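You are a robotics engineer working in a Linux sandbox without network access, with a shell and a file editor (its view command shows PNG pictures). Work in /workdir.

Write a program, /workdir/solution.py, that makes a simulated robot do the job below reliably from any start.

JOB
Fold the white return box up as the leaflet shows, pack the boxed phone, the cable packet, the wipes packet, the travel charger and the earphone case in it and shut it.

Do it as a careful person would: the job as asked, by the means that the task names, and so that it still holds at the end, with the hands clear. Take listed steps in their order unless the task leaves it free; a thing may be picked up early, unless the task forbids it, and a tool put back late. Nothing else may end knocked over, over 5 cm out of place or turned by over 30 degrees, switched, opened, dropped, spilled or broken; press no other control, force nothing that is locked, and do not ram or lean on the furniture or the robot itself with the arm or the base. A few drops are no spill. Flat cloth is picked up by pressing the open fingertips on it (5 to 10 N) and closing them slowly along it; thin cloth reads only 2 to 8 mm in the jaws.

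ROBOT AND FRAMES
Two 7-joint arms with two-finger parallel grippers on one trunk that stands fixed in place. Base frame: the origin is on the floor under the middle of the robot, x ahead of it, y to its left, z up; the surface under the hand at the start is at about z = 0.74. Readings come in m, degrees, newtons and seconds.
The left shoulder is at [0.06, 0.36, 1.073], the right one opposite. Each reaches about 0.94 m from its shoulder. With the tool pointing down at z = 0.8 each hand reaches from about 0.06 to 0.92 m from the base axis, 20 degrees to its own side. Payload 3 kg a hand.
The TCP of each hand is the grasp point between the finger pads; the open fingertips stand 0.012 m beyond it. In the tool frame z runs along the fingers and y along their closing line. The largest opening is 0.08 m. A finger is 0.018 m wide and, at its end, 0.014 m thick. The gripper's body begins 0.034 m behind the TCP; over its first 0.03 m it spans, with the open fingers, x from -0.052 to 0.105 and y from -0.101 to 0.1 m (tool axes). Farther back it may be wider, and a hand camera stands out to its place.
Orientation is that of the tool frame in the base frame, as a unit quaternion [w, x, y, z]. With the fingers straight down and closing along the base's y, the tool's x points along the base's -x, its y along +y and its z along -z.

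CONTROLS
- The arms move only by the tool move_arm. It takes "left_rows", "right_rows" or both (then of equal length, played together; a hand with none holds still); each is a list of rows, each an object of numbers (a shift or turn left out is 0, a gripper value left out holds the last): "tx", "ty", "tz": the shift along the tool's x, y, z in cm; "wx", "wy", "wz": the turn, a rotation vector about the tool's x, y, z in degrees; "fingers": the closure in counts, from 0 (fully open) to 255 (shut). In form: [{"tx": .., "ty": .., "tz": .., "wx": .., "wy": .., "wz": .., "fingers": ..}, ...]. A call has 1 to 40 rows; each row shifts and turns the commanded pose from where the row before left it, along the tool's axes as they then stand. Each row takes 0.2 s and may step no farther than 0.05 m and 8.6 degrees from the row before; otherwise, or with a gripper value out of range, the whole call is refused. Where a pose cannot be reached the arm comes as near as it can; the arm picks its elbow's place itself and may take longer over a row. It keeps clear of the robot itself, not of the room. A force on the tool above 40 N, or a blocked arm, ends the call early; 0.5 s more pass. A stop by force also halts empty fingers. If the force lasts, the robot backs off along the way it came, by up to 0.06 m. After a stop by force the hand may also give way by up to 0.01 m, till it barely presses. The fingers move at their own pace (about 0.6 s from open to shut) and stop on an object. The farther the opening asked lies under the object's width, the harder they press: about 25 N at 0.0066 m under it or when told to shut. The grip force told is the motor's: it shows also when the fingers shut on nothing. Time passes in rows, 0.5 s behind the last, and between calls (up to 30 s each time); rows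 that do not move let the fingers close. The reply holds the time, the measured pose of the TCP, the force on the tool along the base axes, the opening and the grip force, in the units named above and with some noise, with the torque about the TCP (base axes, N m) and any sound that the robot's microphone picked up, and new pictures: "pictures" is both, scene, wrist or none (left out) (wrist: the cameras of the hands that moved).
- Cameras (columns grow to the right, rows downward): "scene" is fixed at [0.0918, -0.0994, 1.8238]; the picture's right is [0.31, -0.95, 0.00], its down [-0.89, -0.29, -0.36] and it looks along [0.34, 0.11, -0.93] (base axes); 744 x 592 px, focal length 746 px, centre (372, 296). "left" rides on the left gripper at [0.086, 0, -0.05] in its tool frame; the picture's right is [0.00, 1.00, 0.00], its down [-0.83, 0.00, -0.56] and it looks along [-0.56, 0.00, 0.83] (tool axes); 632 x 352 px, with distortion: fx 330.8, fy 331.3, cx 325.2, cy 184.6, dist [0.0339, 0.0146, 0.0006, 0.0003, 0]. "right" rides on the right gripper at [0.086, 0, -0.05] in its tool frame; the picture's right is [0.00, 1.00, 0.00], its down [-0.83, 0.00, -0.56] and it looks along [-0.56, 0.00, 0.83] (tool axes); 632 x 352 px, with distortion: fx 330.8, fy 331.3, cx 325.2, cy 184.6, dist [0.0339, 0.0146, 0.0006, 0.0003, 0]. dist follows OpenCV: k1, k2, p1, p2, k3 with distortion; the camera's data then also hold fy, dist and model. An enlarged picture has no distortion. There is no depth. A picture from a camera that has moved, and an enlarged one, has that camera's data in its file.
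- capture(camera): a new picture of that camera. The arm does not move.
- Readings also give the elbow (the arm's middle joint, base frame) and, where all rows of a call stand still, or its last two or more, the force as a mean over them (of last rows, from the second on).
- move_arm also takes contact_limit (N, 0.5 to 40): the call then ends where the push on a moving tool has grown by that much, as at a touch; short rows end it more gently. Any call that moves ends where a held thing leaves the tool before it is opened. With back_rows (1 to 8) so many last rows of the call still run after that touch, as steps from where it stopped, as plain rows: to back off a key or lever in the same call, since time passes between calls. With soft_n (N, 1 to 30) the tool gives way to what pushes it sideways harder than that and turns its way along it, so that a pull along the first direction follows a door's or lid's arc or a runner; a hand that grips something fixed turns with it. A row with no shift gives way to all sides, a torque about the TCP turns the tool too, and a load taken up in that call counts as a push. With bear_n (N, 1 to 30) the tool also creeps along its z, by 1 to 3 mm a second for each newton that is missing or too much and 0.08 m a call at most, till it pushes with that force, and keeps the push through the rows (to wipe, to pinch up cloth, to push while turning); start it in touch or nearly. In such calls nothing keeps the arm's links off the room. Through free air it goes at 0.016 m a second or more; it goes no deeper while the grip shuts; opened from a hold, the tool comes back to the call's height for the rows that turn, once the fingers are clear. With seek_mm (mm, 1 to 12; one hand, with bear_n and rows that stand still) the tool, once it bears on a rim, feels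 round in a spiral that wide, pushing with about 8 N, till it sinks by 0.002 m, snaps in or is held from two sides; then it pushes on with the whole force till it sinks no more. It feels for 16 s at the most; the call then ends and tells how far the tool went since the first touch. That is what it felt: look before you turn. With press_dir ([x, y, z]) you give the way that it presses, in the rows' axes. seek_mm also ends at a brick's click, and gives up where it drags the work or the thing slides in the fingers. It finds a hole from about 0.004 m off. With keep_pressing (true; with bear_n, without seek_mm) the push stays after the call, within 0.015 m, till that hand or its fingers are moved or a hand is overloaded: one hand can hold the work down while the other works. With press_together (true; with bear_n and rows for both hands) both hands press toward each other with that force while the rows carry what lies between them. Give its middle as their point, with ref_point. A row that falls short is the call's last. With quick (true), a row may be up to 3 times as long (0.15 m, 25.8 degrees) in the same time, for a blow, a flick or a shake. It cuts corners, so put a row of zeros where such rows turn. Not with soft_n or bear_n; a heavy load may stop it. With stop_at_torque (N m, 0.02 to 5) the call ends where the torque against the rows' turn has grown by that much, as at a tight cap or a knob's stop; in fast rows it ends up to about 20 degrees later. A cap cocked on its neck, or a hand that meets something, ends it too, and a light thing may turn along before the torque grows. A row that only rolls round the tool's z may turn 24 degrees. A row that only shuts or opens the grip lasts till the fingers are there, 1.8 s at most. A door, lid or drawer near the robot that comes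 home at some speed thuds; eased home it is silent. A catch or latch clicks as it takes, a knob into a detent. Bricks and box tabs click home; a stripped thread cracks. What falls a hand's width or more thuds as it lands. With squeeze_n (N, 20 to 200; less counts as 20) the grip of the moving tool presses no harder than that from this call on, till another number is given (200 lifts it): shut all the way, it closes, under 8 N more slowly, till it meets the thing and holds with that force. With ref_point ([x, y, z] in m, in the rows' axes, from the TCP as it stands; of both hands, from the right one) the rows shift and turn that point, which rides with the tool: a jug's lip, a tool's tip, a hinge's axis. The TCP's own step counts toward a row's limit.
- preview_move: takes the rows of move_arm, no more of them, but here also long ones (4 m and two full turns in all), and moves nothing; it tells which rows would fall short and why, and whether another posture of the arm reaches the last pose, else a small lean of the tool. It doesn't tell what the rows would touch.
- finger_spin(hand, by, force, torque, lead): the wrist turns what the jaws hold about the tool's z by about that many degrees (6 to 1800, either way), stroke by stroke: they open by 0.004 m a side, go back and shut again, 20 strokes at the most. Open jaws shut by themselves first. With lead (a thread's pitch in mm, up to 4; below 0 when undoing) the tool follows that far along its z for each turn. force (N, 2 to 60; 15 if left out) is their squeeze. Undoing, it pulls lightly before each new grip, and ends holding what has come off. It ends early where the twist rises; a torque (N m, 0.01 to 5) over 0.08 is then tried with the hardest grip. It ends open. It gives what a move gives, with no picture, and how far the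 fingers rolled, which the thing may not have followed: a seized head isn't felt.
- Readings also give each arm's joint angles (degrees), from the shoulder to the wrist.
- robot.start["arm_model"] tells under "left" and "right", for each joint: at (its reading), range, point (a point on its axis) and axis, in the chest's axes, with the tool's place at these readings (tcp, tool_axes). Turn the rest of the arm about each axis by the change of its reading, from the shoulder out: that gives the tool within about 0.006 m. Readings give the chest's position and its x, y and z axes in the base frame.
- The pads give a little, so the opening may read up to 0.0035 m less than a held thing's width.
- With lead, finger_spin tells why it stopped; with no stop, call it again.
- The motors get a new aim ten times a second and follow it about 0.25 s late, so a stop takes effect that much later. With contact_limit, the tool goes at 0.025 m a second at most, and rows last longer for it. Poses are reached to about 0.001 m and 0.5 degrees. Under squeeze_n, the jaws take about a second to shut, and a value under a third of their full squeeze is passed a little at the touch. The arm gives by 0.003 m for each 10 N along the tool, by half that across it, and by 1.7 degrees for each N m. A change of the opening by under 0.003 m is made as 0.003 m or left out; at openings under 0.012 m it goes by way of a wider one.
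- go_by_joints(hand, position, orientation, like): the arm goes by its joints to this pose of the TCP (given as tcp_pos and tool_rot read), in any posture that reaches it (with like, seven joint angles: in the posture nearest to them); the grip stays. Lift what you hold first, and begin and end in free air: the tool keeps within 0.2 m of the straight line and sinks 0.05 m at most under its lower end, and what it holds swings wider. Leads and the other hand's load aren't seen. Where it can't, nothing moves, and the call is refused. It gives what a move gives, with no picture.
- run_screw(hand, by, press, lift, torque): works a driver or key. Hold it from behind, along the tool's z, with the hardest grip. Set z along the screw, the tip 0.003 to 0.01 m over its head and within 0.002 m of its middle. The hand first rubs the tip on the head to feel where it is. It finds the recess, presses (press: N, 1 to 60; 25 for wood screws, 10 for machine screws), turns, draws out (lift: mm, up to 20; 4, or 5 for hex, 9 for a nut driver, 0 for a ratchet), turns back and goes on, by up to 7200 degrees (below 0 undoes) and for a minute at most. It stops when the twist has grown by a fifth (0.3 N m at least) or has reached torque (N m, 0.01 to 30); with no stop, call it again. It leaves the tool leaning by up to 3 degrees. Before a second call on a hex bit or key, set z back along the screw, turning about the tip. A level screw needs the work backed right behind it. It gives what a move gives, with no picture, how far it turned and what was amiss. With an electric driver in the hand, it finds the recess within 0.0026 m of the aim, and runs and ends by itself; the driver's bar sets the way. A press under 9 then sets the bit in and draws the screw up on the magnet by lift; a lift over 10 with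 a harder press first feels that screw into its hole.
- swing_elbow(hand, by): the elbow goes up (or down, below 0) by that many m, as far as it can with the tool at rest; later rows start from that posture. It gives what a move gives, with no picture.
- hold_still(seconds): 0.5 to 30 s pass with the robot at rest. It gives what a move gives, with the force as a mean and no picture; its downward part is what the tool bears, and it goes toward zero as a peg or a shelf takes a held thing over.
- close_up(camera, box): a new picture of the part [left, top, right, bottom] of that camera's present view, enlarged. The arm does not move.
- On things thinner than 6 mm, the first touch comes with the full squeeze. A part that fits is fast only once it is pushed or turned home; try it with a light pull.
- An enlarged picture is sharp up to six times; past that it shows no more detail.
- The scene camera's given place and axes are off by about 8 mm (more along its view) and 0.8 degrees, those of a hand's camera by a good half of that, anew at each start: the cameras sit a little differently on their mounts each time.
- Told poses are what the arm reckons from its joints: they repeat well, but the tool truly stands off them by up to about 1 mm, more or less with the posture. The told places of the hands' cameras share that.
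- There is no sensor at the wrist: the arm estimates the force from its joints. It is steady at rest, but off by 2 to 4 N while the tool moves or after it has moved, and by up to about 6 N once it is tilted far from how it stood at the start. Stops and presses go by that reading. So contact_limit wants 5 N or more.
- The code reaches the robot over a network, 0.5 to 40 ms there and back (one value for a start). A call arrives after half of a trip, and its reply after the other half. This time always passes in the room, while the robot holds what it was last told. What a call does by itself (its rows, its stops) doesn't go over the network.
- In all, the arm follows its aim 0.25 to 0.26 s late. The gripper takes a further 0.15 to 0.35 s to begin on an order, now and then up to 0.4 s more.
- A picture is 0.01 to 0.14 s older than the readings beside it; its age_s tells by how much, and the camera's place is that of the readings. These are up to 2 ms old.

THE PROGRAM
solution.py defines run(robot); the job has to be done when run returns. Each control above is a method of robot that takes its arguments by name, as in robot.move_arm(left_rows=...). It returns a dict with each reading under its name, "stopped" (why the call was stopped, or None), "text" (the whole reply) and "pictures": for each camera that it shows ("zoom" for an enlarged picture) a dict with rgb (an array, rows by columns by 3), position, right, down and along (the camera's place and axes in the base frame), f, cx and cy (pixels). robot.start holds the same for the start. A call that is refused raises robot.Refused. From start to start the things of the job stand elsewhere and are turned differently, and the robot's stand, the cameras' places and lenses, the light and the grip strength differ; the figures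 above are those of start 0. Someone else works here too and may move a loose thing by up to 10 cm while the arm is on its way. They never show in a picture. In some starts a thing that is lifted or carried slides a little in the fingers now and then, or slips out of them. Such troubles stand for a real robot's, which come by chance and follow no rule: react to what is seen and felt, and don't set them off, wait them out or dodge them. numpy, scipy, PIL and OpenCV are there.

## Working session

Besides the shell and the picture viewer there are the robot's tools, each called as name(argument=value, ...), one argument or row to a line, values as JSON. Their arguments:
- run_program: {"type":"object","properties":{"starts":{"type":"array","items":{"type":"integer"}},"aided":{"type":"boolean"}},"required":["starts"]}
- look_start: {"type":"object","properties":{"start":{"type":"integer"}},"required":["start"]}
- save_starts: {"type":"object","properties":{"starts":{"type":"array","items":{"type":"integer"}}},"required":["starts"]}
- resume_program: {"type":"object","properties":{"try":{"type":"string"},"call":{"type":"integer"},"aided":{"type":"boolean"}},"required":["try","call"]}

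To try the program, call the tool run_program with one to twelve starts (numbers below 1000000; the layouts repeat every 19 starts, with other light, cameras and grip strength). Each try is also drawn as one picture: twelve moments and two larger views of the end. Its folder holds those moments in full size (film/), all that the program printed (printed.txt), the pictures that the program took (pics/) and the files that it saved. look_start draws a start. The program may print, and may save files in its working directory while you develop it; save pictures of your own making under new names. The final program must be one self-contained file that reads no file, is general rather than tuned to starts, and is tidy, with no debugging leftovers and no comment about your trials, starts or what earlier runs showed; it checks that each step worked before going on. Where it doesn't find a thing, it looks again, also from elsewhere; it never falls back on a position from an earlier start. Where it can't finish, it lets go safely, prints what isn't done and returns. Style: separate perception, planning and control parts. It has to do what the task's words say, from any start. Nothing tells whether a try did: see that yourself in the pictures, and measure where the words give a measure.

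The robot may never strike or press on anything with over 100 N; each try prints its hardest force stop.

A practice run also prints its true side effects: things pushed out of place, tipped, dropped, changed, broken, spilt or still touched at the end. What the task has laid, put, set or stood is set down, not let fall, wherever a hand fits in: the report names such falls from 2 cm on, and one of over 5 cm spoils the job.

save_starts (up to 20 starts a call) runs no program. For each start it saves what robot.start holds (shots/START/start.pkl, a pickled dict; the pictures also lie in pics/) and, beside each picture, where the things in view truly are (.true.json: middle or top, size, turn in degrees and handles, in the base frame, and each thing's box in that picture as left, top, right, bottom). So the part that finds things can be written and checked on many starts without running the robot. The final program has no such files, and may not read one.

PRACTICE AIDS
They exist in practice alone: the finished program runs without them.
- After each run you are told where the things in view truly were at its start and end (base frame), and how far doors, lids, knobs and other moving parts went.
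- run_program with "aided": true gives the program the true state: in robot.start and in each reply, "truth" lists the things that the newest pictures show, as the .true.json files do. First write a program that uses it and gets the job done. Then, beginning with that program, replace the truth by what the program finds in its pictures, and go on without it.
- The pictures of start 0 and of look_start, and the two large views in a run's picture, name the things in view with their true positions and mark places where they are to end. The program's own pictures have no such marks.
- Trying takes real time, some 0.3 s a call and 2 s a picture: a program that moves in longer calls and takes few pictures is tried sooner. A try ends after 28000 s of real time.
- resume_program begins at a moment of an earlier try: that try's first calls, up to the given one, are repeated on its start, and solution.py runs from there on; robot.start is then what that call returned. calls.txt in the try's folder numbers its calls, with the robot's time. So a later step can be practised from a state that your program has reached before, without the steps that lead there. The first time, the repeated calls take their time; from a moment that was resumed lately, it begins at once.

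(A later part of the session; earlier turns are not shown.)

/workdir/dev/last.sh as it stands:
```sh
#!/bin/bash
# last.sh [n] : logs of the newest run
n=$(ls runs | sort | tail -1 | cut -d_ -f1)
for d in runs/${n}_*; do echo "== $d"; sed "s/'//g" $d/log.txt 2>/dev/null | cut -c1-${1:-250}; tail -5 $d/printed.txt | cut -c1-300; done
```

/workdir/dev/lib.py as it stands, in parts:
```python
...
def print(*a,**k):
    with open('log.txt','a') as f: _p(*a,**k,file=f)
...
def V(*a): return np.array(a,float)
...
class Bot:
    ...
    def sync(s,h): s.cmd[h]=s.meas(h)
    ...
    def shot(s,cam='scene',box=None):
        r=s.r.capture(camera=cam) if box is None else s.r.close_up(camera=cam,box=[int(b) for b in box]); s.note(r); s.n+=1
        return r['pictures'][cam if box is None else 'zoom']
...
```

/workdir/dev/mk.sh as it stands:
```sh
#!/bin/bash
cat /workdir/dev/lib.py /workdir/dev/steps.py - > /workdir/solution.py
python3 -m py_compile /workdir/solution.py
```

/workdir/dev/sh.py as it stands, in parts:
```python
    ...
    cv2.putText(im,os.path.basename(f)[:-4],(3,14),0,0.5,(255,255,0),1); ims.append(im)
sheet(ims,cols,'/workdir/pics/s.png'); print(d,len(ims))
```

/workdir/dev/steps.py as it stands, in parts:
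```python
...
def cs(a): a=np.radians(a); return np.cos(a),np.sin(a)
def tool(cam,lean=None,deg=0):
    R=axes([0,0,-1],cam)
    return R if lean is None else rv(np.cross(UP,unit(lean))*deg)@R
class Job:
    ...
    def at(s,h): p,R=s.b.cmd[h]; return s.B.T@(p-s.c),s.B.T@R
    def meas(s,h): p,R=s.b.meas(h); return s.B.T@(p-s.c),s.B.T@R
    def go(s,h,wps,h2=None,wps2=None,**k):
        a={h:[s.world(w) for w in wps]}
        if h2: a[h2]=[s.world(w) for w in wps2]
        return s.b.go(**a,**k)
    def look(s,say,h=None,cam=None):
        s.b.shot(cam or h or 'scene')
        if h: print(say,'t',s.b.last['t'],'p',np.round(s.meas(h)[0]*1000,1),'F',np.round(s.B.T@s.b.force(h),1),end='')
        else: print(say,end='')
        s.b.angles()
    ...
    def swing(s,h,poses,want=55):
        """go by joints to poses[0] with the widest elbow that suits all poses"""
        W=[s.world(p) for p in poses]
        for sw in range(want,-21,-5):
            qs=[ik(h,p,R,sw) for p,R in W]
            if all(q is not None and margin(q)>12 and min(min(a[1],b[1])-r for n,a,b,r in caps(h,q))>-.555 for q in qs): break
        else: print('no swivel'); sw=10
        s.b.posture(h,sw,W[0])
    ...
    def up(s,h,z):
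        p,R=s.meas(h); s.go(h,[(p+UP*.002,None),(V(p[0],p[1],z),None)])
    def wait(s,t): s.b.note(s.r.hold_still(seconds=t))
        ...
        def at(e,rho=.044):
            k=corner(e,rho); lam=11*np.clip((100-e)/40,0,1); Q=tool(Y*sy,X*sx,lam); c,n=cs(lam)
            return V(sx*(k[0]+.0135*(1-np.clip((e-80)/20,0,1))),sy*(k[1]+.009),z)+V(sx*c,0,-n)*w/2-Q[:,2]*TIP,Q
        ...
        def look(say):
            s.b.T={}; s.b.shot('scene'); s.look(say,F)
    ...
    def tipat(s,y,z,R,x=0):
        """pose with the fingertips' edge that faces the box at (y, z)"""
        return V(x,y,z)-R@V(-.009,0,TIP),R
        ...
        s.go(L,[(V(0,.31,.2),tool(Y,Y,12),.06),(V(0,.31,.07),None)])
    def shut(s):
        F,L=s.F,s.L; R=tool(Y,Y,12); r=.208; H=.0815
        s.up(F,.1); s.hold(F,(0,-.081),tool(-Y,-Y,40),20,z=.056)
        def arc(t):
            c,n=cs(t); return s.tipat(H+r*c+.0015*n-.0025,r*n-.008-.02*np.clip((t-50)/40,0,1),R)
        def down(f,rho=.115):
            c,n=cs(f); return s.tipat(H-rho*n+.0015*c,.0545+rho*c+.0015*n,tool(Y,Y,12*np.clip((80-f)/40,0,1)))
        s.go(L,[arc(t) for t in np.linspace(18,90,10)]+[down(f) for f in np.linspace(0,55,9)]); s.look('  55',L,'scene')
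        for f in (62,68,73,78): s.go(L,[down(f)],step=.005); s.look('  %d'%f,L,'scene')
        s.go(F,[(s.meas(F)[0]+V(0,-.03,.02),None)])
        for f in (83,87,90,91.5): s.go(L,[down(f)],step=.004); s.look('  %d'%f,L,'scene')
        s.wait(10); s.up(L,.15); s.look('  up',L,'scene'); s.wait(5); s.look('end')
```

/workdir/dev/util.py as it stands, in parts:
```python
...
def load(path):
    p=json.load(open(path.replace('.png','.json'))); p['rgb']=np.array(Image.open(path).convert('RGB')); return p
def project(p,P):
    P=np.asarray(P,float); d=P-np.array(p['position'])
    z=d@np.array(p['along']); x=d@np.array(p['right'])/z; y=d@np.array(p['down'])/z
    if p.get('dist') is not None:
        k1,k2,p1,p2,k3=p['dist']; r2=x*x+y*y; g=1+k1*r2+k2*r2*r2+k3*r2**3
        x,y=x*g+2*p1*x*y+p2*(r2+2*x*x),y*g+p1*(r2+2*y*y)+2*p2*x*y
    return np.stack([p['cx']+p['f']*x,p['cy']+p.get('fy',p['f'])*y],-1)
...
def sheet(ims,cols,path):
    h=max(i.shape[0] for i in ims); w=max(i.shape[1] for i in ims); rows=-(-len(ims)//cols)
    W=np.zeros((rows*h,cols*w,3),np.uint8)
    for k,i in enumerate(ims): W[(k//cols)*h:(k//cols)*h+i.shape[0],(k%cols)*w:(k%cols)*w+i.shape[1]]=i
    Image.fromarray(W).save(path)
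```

```bash
cd /workdir; dev/last.sh 250
```

```text
== runs/041_start8
  hold [ 2.2 -1.3 14.3] [ 2.4 -0.6 24. ] [  0.5  -0.3 -10.5]
0.0028
  top t 327.9 p [  0.8 162.5 197.9] F [0.9 1.2 0.9]   {flap: 79.7, r be: 90.3, l be: 89.7, lid: 13.8, wall top: 87.4, r side: 89.1, l side: 89.1, l wing: 87.7, r wing: 85.6, inner: 91.8, front: 89.5, X: 503.0, Y: -13.0, Z: 741.0, yaw: 177.0}
  rel t 333.2 p [  0.  228.  195.6] F [-0.7 -1.4 -1.6]   {flap: 90.0, lid: -0.9}
  hold [ 0.1  0.7 13.3] [ 1.8  0.4 20.8] [ 0.   0.2 -9. ]
  55 t 346.2 p [  0.3  -1.2 132.8] F [-1.2 -1.1  0.7]   {back: 14.7}
  62 t 347.4 p [ -0.1  -9.2 122. ] F [ 0.1 -0.8  0.3]   {}
  68 t 348.5 p [  0.2 -14.4 110.5] F [-0.1 -1.7  0.4]   {}
  73 t 349.4 p [ -0.4 -18.1 101.9] F [-0.3 -0.9  1.9]   {}
  78 t 350.4 p [  0.  -21.5  92.1] F [-0.7 -0.3  0.6]   {}
  83 t 352.4 p [  0.2 -23.6  81.5] F [-1.3 -0.8  1.2]   {}
  87 t 353.5 p [ -0.3 -23.7  74.1] F [ 0.1 -1.5  1.4]   {}
  90 t 354.5 p [ -0.2 -24.2  67.9] F [-0.7 -1.  -0.1]   {}
  91 t 355.2 p [  0.1 -24.3  64.3] F [-0.5 -1.5  2.3]   {}
  up t 367.0 p [ -0.7 -24.1 149.7] F [-0.  -1.8  0. ]   {}
end   {}
```

```bash
cd /workdir; python3 - <<'E'
s=open('dev/steps.py').read()
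a=s.index("    def shut(s")
s=s[:a]+'''    def standlid(s,top=90):
        L=s.L; r=.208; H=.0815
        def arc(t):
            c,n=cs(t); lam=25-13*np.clip((t-30)/40,0,1); R=tool(Y,Y,lam); u=.02
            return s.tipat(H+r*c+.0015*n-u*cs(lam)[1],r*n-u*cs(lam)[0],R)
        R=tool(Y,Y,25)
        s.go(L,[s.tipat(.305,.08,R),s.tipat(.305,.028,R),s.tipat(.285,.028,R)]+[arc(t) for t in np.linspace(14,top,14)]); s.look('  top',L,'scene')
    def shut(s):
        F,L=s.F,s.L; R=tool(Y,Y,12); r=.208; H=.0815
        def down(f,rho=.115):
            c,n=cs(f); return s.tipat(H-rho*n+.0015*c,.0545+rho*c+.0015*n,tool(Y,Y,12*np.clip((80-f)/40,0,1)))
        s.go(L,[down(f) for f in np.linspace(0,55,9)]); s.look('  55',L,'scene')
        for f in (62,68,73,78): s.go(L,[down(f)],step=.005); s.look('  %d'%f,L,'scene')
        s.go(F,[(s.meas(F)[0]+V(0,-.03,.02),None)])
        for f in (83,87,90,91.5): s.go(L,[down(f)],step=.004); s.look('  %d'%f,L,'scene')
        s.wait(10); s.up(L,.15); s.look('  up',L,'scene'); s.wait(5); s.look('end')
'''
open('dev/steps.py','w').write(s)
E
sed -n '246,258p' runs/041_start8/calls.txt | tr '\n' ';'; sed -n '14,20p' runs/041_start8/trace.txt | cut -c1-150
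dev/mk.sh <<'E'
def run(robot):
    s=Job(robot); F,L=s.F,s.L; near=-s.far*X
    try:
        s.standlid(); s.shut()
    except RuntimeError: s.look('failed')
E
```

```text
246 332.3 s move_arm;247 333.2 s move_arm;248 333.2 s capture;249 336.9 s move_arm;250 337.9 s move_arm;251 339.2 s move_arm;252 340.1 s move_arm;253 341.0 s move_arm;254 341.9 s move_arm;255 346.2 s move_arm;256 346.2 s capture;257 347.4 s move_arm;258 347.4 s capture;17 339.2 l* p 507 70 832 e -0.2 0.4 0.3 F 3 -3 0 w79 sw64 m28 | r  p 487 -322 810 e -0.1 -0.1 -0.3 F 1 2 2 w60 sw0 m25 | gap 307 blk/l6 
18 340.1 l* p 508 70 813 e 0.2 0.2 0.3 F -0 1 -1 w79 sw64 m27 | r  p 487 -322 810 e -0.1 -0.4 -0.3 F 0 2 2 w60 sw0 m25 | gap 314 blk/l6 
19 341.0 l* p 507 70 810 e 0.1 0.3 4.9 F -1 1 12 w79 sw64 m27 | r  p 486 -322 810 e -0.3 -0.4 -0.2 F 0 2 2 w60 sw0 m25 | gap 316 blk/l6 
20 341.9 l* p 508 70 810 e 0.2 0.5 7.7 F -2 1 20 w79 sw65 m26 | r  p 486 -322 810 e -0.4 -0.5 -0.1 F 0 2 1 w60 sw0 m25 | gap 315 blk/l6 
21 346.2 l  p 508 70 810 e 0.5 0.8 7.4 F 2 -1 21 w79 sw64 m26 | r* p 503 -11 873 e -0.3 -0.1 -0.0 F 1 1 1 w60 sw3 m46 | gap 54 blk/blk 
23 347.4 l  p 508 70 810 e 0.5 0.8 7.4 F 2 -0 21 w79 sw64 m26 | r* p 504 -3 862 e 0.1 -0.0 0.7 F -0 1 0 w60 sw3 m48 | gap 40 blk/blk 
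25 348.5 l  p 508 70 810 e 0.6 0.8 7.4 F 2 -0 21 w79 sw64 m26 | r* p 504 2 850 e -0.3 -0.4 -0.3 F 0 2 0 w60 sw2 m50 | gap 27 blk/blk 
```

resume_program(
  try="041_start8",
  call=254,
  aided=true,
)

```text
start 8: the program ran to its end; ended at 353 s after 13 calls; force stops 1, the hardest at 55 N; side effects: rb box front is still touched; rb box lid is still touched; rb box flap is still touched; picture: runs/042_start8/film.png
truly, at the start (base frame, m): white return box middle [0.502, -0.014, 0.741], turned 177.0 degrees; boxed phone middle [0.452, 0.429, 0.748], turned -30.0 degrees; white return box inside top [0.502, -0.015, 0.743], turned 177.0 degrees; cable packet middle [0.37, 0.25, 0.75], turned -161.0 degrees; wipes packet middle [0.507, -0.411, 0.749], turned -101.0 degrees; travel charger middle [0.595, -0.471, 0.751], turned -32.0 degrees; earphone case middle [0.358, -0.402, 0.751], turned -89.0 degrees; white return box lid flap middle [0.484, -0.323, 0.741], turned to 0.0 degrees (shut 90.0, open 0.0); white return box lid middle [0.49, -0.225, 0.741], turned to 0.0 degrees (shut 90.0, open 0.0); white return box left lid wing middle [0.607, -0.235, 0.741], turned to 0.0 degrees (shut 90.0, open 0.0); white return box right front ear middle [0.381, 0.101, 0.741], turned to -0.0 degrees (shut 90.0, open 0.0); white return box right side middle [0.374, -0.006, 0.741], turned to 0.0 degrees (shut 90.0, open 0.0); white return box front wall middle [0.509, 0.094, 0.741], turned to -0.0 degrees (shut 90.0, open 0.0); white return box wall top middle [0.51, 0.124, 0.741], turned to -0.0 degrees (shut 90.0, open 0.0); white return box inner wall middle [0.512, 0.153, 0.741], turned to -0.0 degrees (shut 90.0, open 0.0); white return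 box right lid wing middle [0.372, -0.221, 0.741], turned to 0.0 degrees (shut 90.0, open 0.0)
truly, at the end (base frame, m): white return box middle [0.504, -0.012, 0.741], turned 177.0 degrees; boxed phone middle [0.452, 0.429, 0.748], turned -30.0 degrees; cable packet middle [0.37, 0.25, 0.75], turned -161.0 degrees; wipes packet middle [0.507, -0.411, 0.749], turned -101.0 degrees; travel charger middle [0.595, -0.471, 0.751], turned -32.0 degrees; earphone case middle [0.358, -0.402, 0.751], turned -89.0 degrees; white return box lid flap middle [0.507, 0.056, 0.837], turned to 87.7 degrees (shut 90.0, open 0.0); white return box lid middle [0.504, -0.023, 0.826], turned to 65.5 degrees (shut 90.0, open 0.0); white return box front wall middle [0.508, 0.069, 0.768], turned to 89.5 degrees (shut 90.0, open 0.0); white return box right lid wing middle [0.406, -0.007, 0.808], turned to 87.4 degrees (shut 90.0, open 0.0); white return box left lid wing middle [0.602, -0.017, 0.808], turned to 87.7 degrees (shut 90.0, open 0.0); white return box back wall middle [0.5, -0.094, 0.768], turned to 90.5 degrees (shut 90.0, open 0.0); white return box right side middle [0.402, -0.008, 0.768], turned to 89.1 degrees (shut 90.0, open 0.0); white return box left side middle [0.606, -0.017, 0.768], turned to 89.1 degrees (shut 90.0, open 0.0); white return box right back ear middle [0.428, -0.086, 0.768], turned to 93.0 degrees (shut 90.0, open 0.0); white return box left back ear middle [0.573, -0.092, 0.768], turned to 92.9 degrees (shut 90.0, open 0.0)
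truly, parts that move: white return box lid flap turns from 90 (shut) to 0 (open) degrees: 0 at the start, 0 to 90.2 on the way, 87.7 at the end; white return box lid turns from 90 (shut) to 0 (open) degrees: 0 at the start, -1.2 to 65.5 on the way, 65.5 at the end; white return box left lid wing turns from 90 (shut) to 0 (open) degrees: 0 at the start, 0 to 87.7 on the way, 87.7 at the end; white return box right front ear turns from 90 (shut) to 0 (open) degrees: -0 at the start, -0 to -0 on the way, -0 at the end; white return box right side turns from 90 (shut) to 0 (open) degrees: 0 at the start, 0 to 89.1 on the way, 89.1 at the end; white return box front wall turns from 90 (shut) to 0 (open) degrees: -0 at the start, -0 to 90.5 on the way, 89.5 at the end; white return box wall top turns from 90 (shut) to 0 (open) degrees: -0 at the start, -0 to 87.5 on the way, 87.2 at the end; white return box inner wall turns from 90 (shut) to 0 (open) degrees: -0 at the start, -0 to 92 on the way, 92 at the end
```

```bash
cd /workdir; dev/last.sh 250
```

```text
== runs/042_start8
  top t 346.2 p [  0.6  89.9 198.9] F [-1.5 -0.4  1.3]   {wall top: 87.2, flap: 90.1, front: 90.4, inner: 92.0, lid: 10.7, l side: 89.1, r side: 89.1, r wing: 85.6, l wing: 87.7, back: 83.0, X: 504.0, Y: -13.0, Z: 742.0, yaw: 177.0}
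  55 t 348.6 p [  1.2  -1.5 132.5] F [-0.7  0.2  1.4]   {lid: 54.4, r wing: 87.1, back: 90.5}
  62 t 349.7 p [  1.6  -9.3 121.2] F [-0.5 -0.5  1.2]   {lid: 61.3}
  68 t 350.9 p [  0.8 -13.5 114.3] F [1.1 6.3 8.3]   {flap: 88.5, lid: 65.2}
  73 t 351.8 p [  0.5 -14.2 114. ] F [ 8.  18.3 32.2]   {r be: 91.4, l be: 91.3}
[12] t=352.6 stopped in row 2 (right hand): the force on the tool passed its limit at 55 N (the readings are from after the stop); the commanded pose is now the measured one
failed   {r be: 93.0, l be: 92.9}
```

```bash
cd /workdir
python3 - <<'E'
s=open('dev/steps.py').read()
a=s.index("        for f in (62,68,73,78)")
s=s[:a]+'''        s.tuck()
    def tuck(s):
        F,L=s.F,s.L; H=.0815; Q=tool(-Y,-Y,35)
        def down(f,rho=.115):
            c,n=cs(f); return s.tipat(H-rho*n+.0015*c,.0545+rho*c+.0015*n,tool(Y,Y,12*np.clip((80-f)/40,0,1)))
        def face(f,d):
            c,n=cs(f); return s.tipat(H-(.155-d)*n-.026*c,.0545+(.155-d)*c-.026*n,Q)
        s.go(F,[(s.at(F)[0]+V(0,-.015,.005),Q,.06),face(56,-.015),face(56,0)])
        fs=np.linspace(56,75.5,9)
        s.go(F,[face(f,.009*min((f-54)/10,1)) for f in fs],L,[down(f) for f in fs]); s.look('  75',L,'scene')
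        s.go(F,[(s.at(F)[0]+V(0,-.008,0),None),(s.at(F)[0]+V(0,-.04,.01),None)],L,[down(77),down(79)]); s.look('  79',L,'scene')
        for f in (83,87,90,91.5): s.go(L,[down(f)],step=.004); s.look('  %d'%f,L,'scene')
        s.wait(10); s.up(L,.15); s.look('  up',L,'scene'); s.wait(5); s.look('end')
'''
open('dev/steps.py','w').write(s)
E
sed -n '254,262p' runs/042_start8/calls.txt | tr '\n' ';'
dev/mk.sh <<'E'
def run(robot):
    s=Job(robot); F,L=s.F,s.L; near=-s.far*X
    try:
        p,R=s.at(F); s.go(F,[(p+V(0,-.02,.012),None)]); s.b.sync(F); s.tuck()
    except RuntimeError: s.look('failed')
E
```

```text
254 341.9 s move_arm;255 341.9 s capture;256 346.2 s move_arm;257 346.2 s capture;258 348.6 s move_arm;259 348.6 s capture;260 349.7 s move_arm;261 349.7 s capture;262 350.9 s move_arm;
```

resume_program(
  try="042_start8",
  call=258,
  aided=true,
)

```text
start 8: the program ran to its end; ended at 377 s after 20 calls; force stops 0; side effects: none; picture: runs/043_start8/film.png
truly, at the start (base frame, m): white return box middle [0.502, -0.014, 0.741], turned 177.0 degrees; boxed phone middle [0.452, 0.429, 0.748], turned -30.0 degrees; white return box inside top [0.502, -0.015, 0.743], turned 177.0 degrees; cable packet middle [0.37, 0.25, 0.75], turned -161.0 degrees; wipes packet middle [0.507, -0.411, 0.749], turned -101.0 degrees; travel charger middle [0.595, -0.471, 0.751], turned -32.0 degrees; earphone case middle [0.358, -0.402, 0.751], turned -89.0 degrees; white return box lid flap middle [0.484, -0.323, 0.741], turned to 0.0 degrees (shut 90.0, open 0.0); white return box lid middle [0.49, -0.225, 0.741], turned to 0.0 degrees (shut 90.0, open 0.0); white return box left lid wing middle [0.607, -0.235, 0.741], turned to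 0.0 degrees (shut 90.0, open 0.0); white return box right front ear middle [0.381, 0.101, 0.741], turned to -0.0 degrees (shut 90.0, open 0.0); white return box right side middle [0.374, -0.006, 0.741], turned to 0.0 degrees (shut 90.0, open 0.0); white return box front wall middle [0.509, 0.094, 0.741], turned to -0.0 degrees (shut 90.0, open 0.0); white return box wall top middle [0.51, 0.124, 0.741], turned to -0.0 degrees (shut 90.0, open 0.0); white return box inner wall middle [0.512, 0.153, 0.741], turned to -0.0 degrees (shut 90.0, open 0.0); white return box right lid wing middle [0.372, -0.221, 0.741], turned to 0.0 degrees (shut 90.0, open 0.0)
truly, at the end (base frame, m): white return box middle [0.503, -0.011, 0.741], turned 177.0 degrees; boxed phone middle [0.452, 0.429, 0.748], turned -30.0 degrees; cable packet middle [0.37, 0.25, 0.75], turned -161.0 degrees; travel charger middle [0.595, -0.471, 0.751], turned -32.0 degrees; white return box lid flap middle [0.506, 0.04, 0.862], turned to 90.2 degrees (shut 90.0, open 0.0); white return box wall top middle [0.508, 0.067, 0.795], turned to 87.0 degrees (shut 90.0, open 0.0); white return box front wall middle [0.508, 0.071, 0.768], turned to 89.5 degrees (shut 90.0, open 0.0); white return box inner wall middle [0.507, 0.063, 0.769], turned to 92.2 degrees (shut 90.0, open 0.0); white return box lid middle [0.502, -0.036, 0.837], turned to 62.6 degrees (shut 90.0, open 0.0); white return box right lid wing middle [0.405, -0.016, 0.822], turned to 87.4 degrees (shut 90.0, open 0.0); white return box left lid wing middle [0.601, -0.027, 0.822], turned to 87.7 degrees (shut 90.0, open 0.0); white return box right side middle [0.402, -0.006, 0.768], turned to 89.4 degrees (shut 90.0, open 0.0); white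 return box back wall middle [0.499, -0.096, 0.768], turned to 83.2 degrees (shut 90.0, open 0.0); leaflet middle [0.867, -0.074, 0.873], turned -91.0 degrees
truly, parts that move: white return box lid flap turns from 90 (shut) to 0 (open) degrees: 0 at the start, 0 to 105.5 on the way, 90.2 at the end; white return box lid turns from 90 (shut) to 0 (open) degrees: 0 at the start, -1.2 to 91.1 on the way, 62.6 at the end; white return box left lid wing turns from 90 (shut) to 0 (open) degrees: 0 at the start, 0 to 88 on the way, 87.7 at the end; white return box right front ear turns from 90 (shut) to 0 (open) degrees: -0 at the start, -0 to -0 on the way, -0 at the end; white return box right side turns from 90 (shut) to 0 (open) degrees: 0 at the start, 0 to 89.4 on the way, 89.4 at the end; white return box front wall turns from 90 (shut) to 0 (open) degrees: -0 at the start, -0 to 90.5 on the way, 89.5 at the end; white return box wall top turns from 90 (shut) to 0 (open) degrees: -0 at the start, -0 to 87.3 on the way, 87 at the end; white return box inner wall turns from 90 (shut) to 0 (open) degrees: -0 at the start, -0 to 92.2 on the way, 92.2 at the end
```

```bash
cd /workdir; dev/last.sh 250
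```

```text
== runs/043_start8
  75 t 352.9 p [ -0.4 -19.8  98. ] F [-0.8 -0.   2.2]   {wall top: 87.0, lid: 74.5, front: 89.5, inner: 92.2, flap: 105.5, r wing: 87.6, l wing: 87.7, back: 90.3, r side: 89.1, X: 504.0, Y: -12.0, Z: 741.0, yaw: 177.0}
  79 t 354.6 p [ -0.4 -21.8  91.4] F [-0.5 -1.9  0.6]   {lid: 78.2, flap: 97.0}
  83 t 355.7 p [ -0.5 -22.8  83.5] F [-0.6 -1.   2.1]   {lid: 82.3, flap: 95.6}
  87 t 357.6 p [  0.1 -24.6  75.2] F [-2.2 -0.9  1.4]   {lid: 86.1, flap: 93.5}
  90 t 358.6 p [  0.  -24.9  69.1] F [-0.3 -2.3  0.8]   {lid: 89.2, flap: 91.0}
  91 t 359.3 p [ -0.1 -24.9  66.6] F [-2.  -1.2  3.7]   {lid: 90.7, flap: 89.8}
  up t 371.1 p [  0.9 -24.8 150.4] F [-0.6 -0.4  0.6]   {lid: 62.6, back: 83.2}
end   {}
```

```bash
cd /workdir
cat dev/util.py; ls runs/039_start8/pics | grep right | head -20
```

```text
import json,pickle,numpy as np,cv2
from PIL import Image
def load(path):
    p=json.load(open(path.replace('.png','.json'))); p['rgb']=np.array(Image.open(path).convert('RGB')); return p
def project(p,P):
    P=np.asarray(P,float); d=P-np.array(p['position'])
    z=d@np.array(p['along']); x=d@np.array(p['right'])/z; y=d@np.array(p['down'])/z
    if p.get('dist') is not None:
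        k1,k2,p1,p2,k3=p['dist']; r2=x*x+y*y; g=1+k1*r2+k2*r2*r2+k3*r2**3
        x,y=x*g+2*p1*x*y+p2*(r2+2*x*x),y*g+p1*(r2+2*y*y)+2*p2*x*y
    return np.stack([p['cx']+p['f']*x,p['cy']+p.get('fy',p['f'])*y],-1)
def topview(p,z=0.74,xr=(0.15,1.15),yr=(-0.85,0.65),res=0.002):
    xs=np.arange(xr[1],xr[0],-res); ys=np.arange(yr[1],yr[0],-res)
    X,Y=np.meshgrid(xs,ys,indexing='ij')
    uv=project(p,np.stack([X,Y,np.full_like(X,z)],-1)).astype(np.float32)
    return cv2.remap(p['rgb'],uv[...,0]-0.5,uv[...,1]-0.5,cv2.INTER_LINEAR)
def truth(s):
    T={}
    for c in ['scene','left','right']:
        for t in json.load(open(f'/workdir/shots/{s}/pics/000_{c}.true.json'))['things']: T[t['name']]=t
    return T
def sheet(ims,cols,path):
    h=max(i.shape[0] for i in ims); w=max(i.shape[1] for i in ims); rows=-(-len(ims)//cols)
    W=np.zeros((rows*h,cols*w,3),np.uint8)
    for k,i in enumerate(ims): W[(k//cols)*h:(k//cols)*h+i.shape[0],(k%cols)*w:(k%cols)*w+i.shape[1]]=i
    Image.fromarray(W).save(path)
226_right.json
226_right.png
228_right.json
228_right.png
234_right.json
234_right.png
236_right.json
236_right.png
242_right.json
242_right.png
244_right.json
244_right.png
250_right.json
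250_right.png
252_right.json
252_right.png
261_right.json
261_right.png
263_right.json
263_right.png
```

```bash
cd /workdir; dev/mk.sh <<'E'
def run(robot):
    s=Job(robot); F,L=s.F,s.L; near=-s.far*X
    def view(h,at,height,cam):
        R=tool(cam,-cam,34); c=V(*at,height); return c-R@V(.086,0,-.05),R
    s.swing(F,[view(F,(0,-.2),.3,-Y)],20)
    s.swing(L,[view(L,(0,.21),.22,Y)],10); s.b.shot(L)
    s.go(L,[view(L,(.1,.2),.12,Y)]); s.b.shot(L)
    s.go(L,[view(L,(0,.25),.35,Y)])
    s.go(F,[view(F,(0,-.1),.22,-Y)]); s.b.shot(F)
    print(s.c,s.B)
E
python3 dev/dry.py 8 | tail -4
```

```text
5  {'gap': (np.float64(0.001), 'l67', 'l7'), 'arm': (np.float64(0.001), 'l67', 'l7')}
7  {'arm': (np.float64(-0.017), 'l7', 'l7'), 'gap': (np.float64(-0.017), 'l7', 'l7')}
8  {'gap': (np.float64(-0.035), 'l7', 'l7'), 'arm': (np.float64(-0.035), 'l7', 'l7')}
dry end t=10 calls=9
```

run_program(
  starts=[8],
  aided=true,
)

```text
start 8: the program crashed; ended at 2 s after 3 calls; force stops 0; side effects: none; picture: runs/044_start8/film.png
truly, at the start (base frame, m): white return box middle [0.502, -0.014, 0.741], turned 177.0 degrees; boxed phone middle [0.452, 0.429, 0.748], turned -30.0 degrees; white return box inside top [0.502, -0.015, 0.743], turned 177.0 degrees; cable packet middle [0.37, 0.25, 0.75], turned -161.0 degrees; wipes packet middle [0.507, -0.411, 0.749], turned -101.0 degrees; travel charger middle [0.595, -0.471, 0.751], turned -32.0 degrees; earphone case middle [0.358, -0.402, 0.751], turned -89.0 degrees; white return box lid flap middle [0.484, -0.323, 0.741], turned to 0.0 degrees (shut 90.0, open 0.0); white return box lid middle [0.49, -0.225, 0.741], turned to 0.0 degrees (shut 90.0, open 0.0); white return box left lid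 wing middle [0.607, -0.235, 0.741], turned to 0.0 degrees (shut 90.0, open 0.0); white return box right front ear middle [0.381, 0.101, 0.741], turned to -0.0 degrees (shut 90.0, open 0.0); white return box right side middle [0.374, -0.006, 0.741], turned to 0.0 degrees (shut 90.0, open 0.0); white return box front wall middle [0.509, 0.094, 0.741], turned to -0.0 degrees (shut 90.0, open 0.0); white return box wall top middle [0.51, 0.124, 0.741], turned to -0.0 degrees (shut 90.0, open 0.0); white return box inner wall middle [0.512, 0.153, 0.741], turned to -0.0 degrees (shut 90.0, open 0.0); white return box right lid wing middle [0.372, -0.221, 0.741], turned to 0.0 degrees (shut 90.0, open 0.0)
truly, at the end (base frame, m): white return box middle [0.502, -0.014, 0.741], turned 177.0 degrees; boxed phone middle [0.452, 0.429, 0.748], turned -30.0 degrees; white return box inside top [0.502, -0.015, 0.743], turned 177.0 degrees; cable packet middle [0.37, 0.25, 0.75], turned -161.0 degrees; wipes packet middle [0.507, -0.411, 0.749], turned -101.0 degrees; travel charger middle [0.595, -0.471, 0.751], turned -32.0 degrees; earphone case middle [0.358, -0.402, 0.751], turned -89.0 degrees; white return box inner wall middle [0.512, 0.153, 0.741], turned to -0.0 degrees (shut 90.0, open 0.0); white return box wall top middle [0.51, 0.124, 0.741], turned to -0.0 degrees (shut 90.0, open 0.0); white return box front wall middle [0.509, 0.094, 0.741], turned to -0.0 degrees (shut 90.0, open 0.0); white return box right front ear middle [0.381, 0.101, 0.741], turned to -0.0 degrees (shut 90.0, open 0.0); white return box left front ear middle [0.636, 0.086, 0.741], turned to -0.0 degrees (shut 90.0, open 0.0); white return box right side middle [0.374, -0.006, 0.741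], turned to 0.0 degrees (shut 90.0, open 0.0); white return box left side middle [0.63, -0.021, 0.741], turned to 0.0 degrees (shut 90.0, open 0.0); white return box lid flap middle [0.484, -0.323, 0.741], turned to 0.0 degrees (shut 90.0, open 0.0); white return box lid middle [0.49, -0.225, 0.741], turned to 0.0 degrees (shut 90.0, open 0.0)
truly, parts that move: white return box lid flap turns from 90 (shut) to 0 (open) degrees: 0 at the start, 0 to 0 on the way, 0 at the end; white return box lid turns from 90 (shut) to 0 (open) degrees: 0 at the start, 0 to 0 on the way, 0 at the end; white return box left lid wing turns from 90 (shut) to 0 (open) degrees: 0 at the start, 0 to 0 on the way, 0 at the end; white return box right front ear turns from 90 (shut) to 0 (open) degrees: -0 at the start, -0 to -0 on the way, -0 at the end; white return box right side turns from 90 (shut) to 0 (open) degrees: 0 at the start, 0 to 0 on the way, 0 at the end; white return box front wall turns from 90 (shut) to 0 (open) degrees: -0 at the start, -0 to -0 on the way, -0 at the end; white return box wall top turns from 90 (shut) to 0 (open) degrees: -0 at the start, -0 to -0 on the way, -0 at the end; white return box inner wall turns from 90 (shut) to 0 (open) degrees: -0 at the start, -0 to -0 on the way, -0 at the end
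Traceback (most recent call last):
  File "solution.py", line 389, in run
    s.swing(L,[view(L,(0,.21),.22,Y)],10); s.b.shot(L)
    ~~~~~~~^^^^^^^^^^^^^^^^^^^^^^^^^^^^^^
  File "solution.py", line 210, in swing
    s.b.posture(h,sw,W[0])
    ~~~~~~~~~~~^^^^^^^^^^^
  File "solution.py", line 141, in posture
    r=s.r.go_by_joints(hand=h,position=[float(x) for x in p],orientation=toquat(R),like=[float(x) for x in q]); s.note(r); s.n+=1; s.cmd[h]=(p,R)
Refused: it found no way there; nothing moved
```

```bash
cd /workdir; dev/last.sh; d=$(ls -d runs/* | tail -1); ls $d/pics; cat > /tmp/rect.py <<'E'
import sys,glob; sys.path.insert(0,'dev')
from util import *
d=sorted(glob.glob('runs/*'))[-1]
a=np.radians(176.8); c=np.array([.502,-.0135,.743]); B=np.array([[np.cos(a),-np.sin(a),0],[np.sin(a),np.cos(a),0],[0,0,1]])
def rect(f,xr,yr,res):
    p=load(f); Y,X=np.meshgrid(np.arange(*yr,res),np.arange(*xr,res))
    uv=project(p,c+np.stack([X,Y,0*X],-1)@B.T).astype(np.float32)
    im=cv2.remap(p['rgb'],uv[...,0]-.5,uv[...,1]-.5,cv2.INTER_CUBIC)
    for y in np.arange(np.ceil(yr[0]*100),yr[1]*100):
        u=int((y/100-yr[0])/res); cv2.line(im,(u,0),(u,8),(255,255,0),1); cv2.putText(im,'%d'%(y*10),(u-12,22),0,.35,(255,255,0))
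    for x in np.arange(np.ceil(xr[0]*100),xr[1]*100):
        v=int((x/100-xr[0])/res); cv2.line(im,(0,v),(8,v),(255,255,0),1); cv2.putText(im,'%d'%(x*10),(10,v+4),0,.35,(255,255,0))
    return im
fs=sorted(f for f in glob.glob(d+'/pics/*right.png') if '000' not in f)
sheet([rect(fs[1],(.07,.165),(.12,.34),.0002)],1,'pics/s.png')
E
python3 /tmp/rect.py
```

```text
== runs/044_start8
    return self._answer()
           ~~~~~~~~~~~~^^
Refused: it found no way there; nothing moved
000_left.json
000_left.png
000_right.json
000_right.png
000_scene.json
000_scene.png
001_scene.json
001_scene.pngTraceback (most recent call last):
  File "/tmp/rect.py", line 15, in <module>
    sheet([rect(fs[1],(.07,.165),(.12,.34),.0002)],1,'pics/s.png')
                ~~^^^
IndexError: list index out of range
```

View /workdir/pics/s.png

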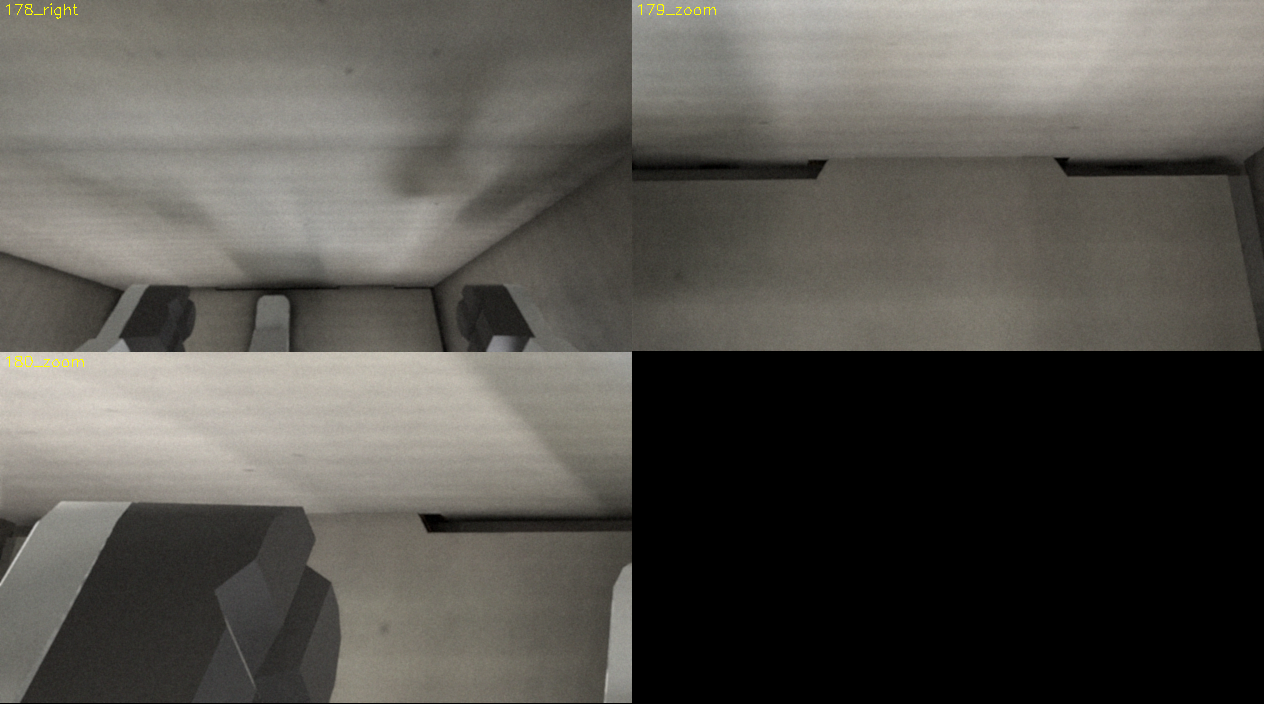

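```bash
cd /workdir; ls; wc -l dev/*.py
```

```text
__pycache__
dev
pics
runs
shots
solution.py
start0
   59 dev/dry.py
   40 dev/ex.py
   54 dev/kin.py
  174 dev/lib.py
   15 dev/sh.py
  209 dev/steps.py
   26 dev/util.py
  577 total
```

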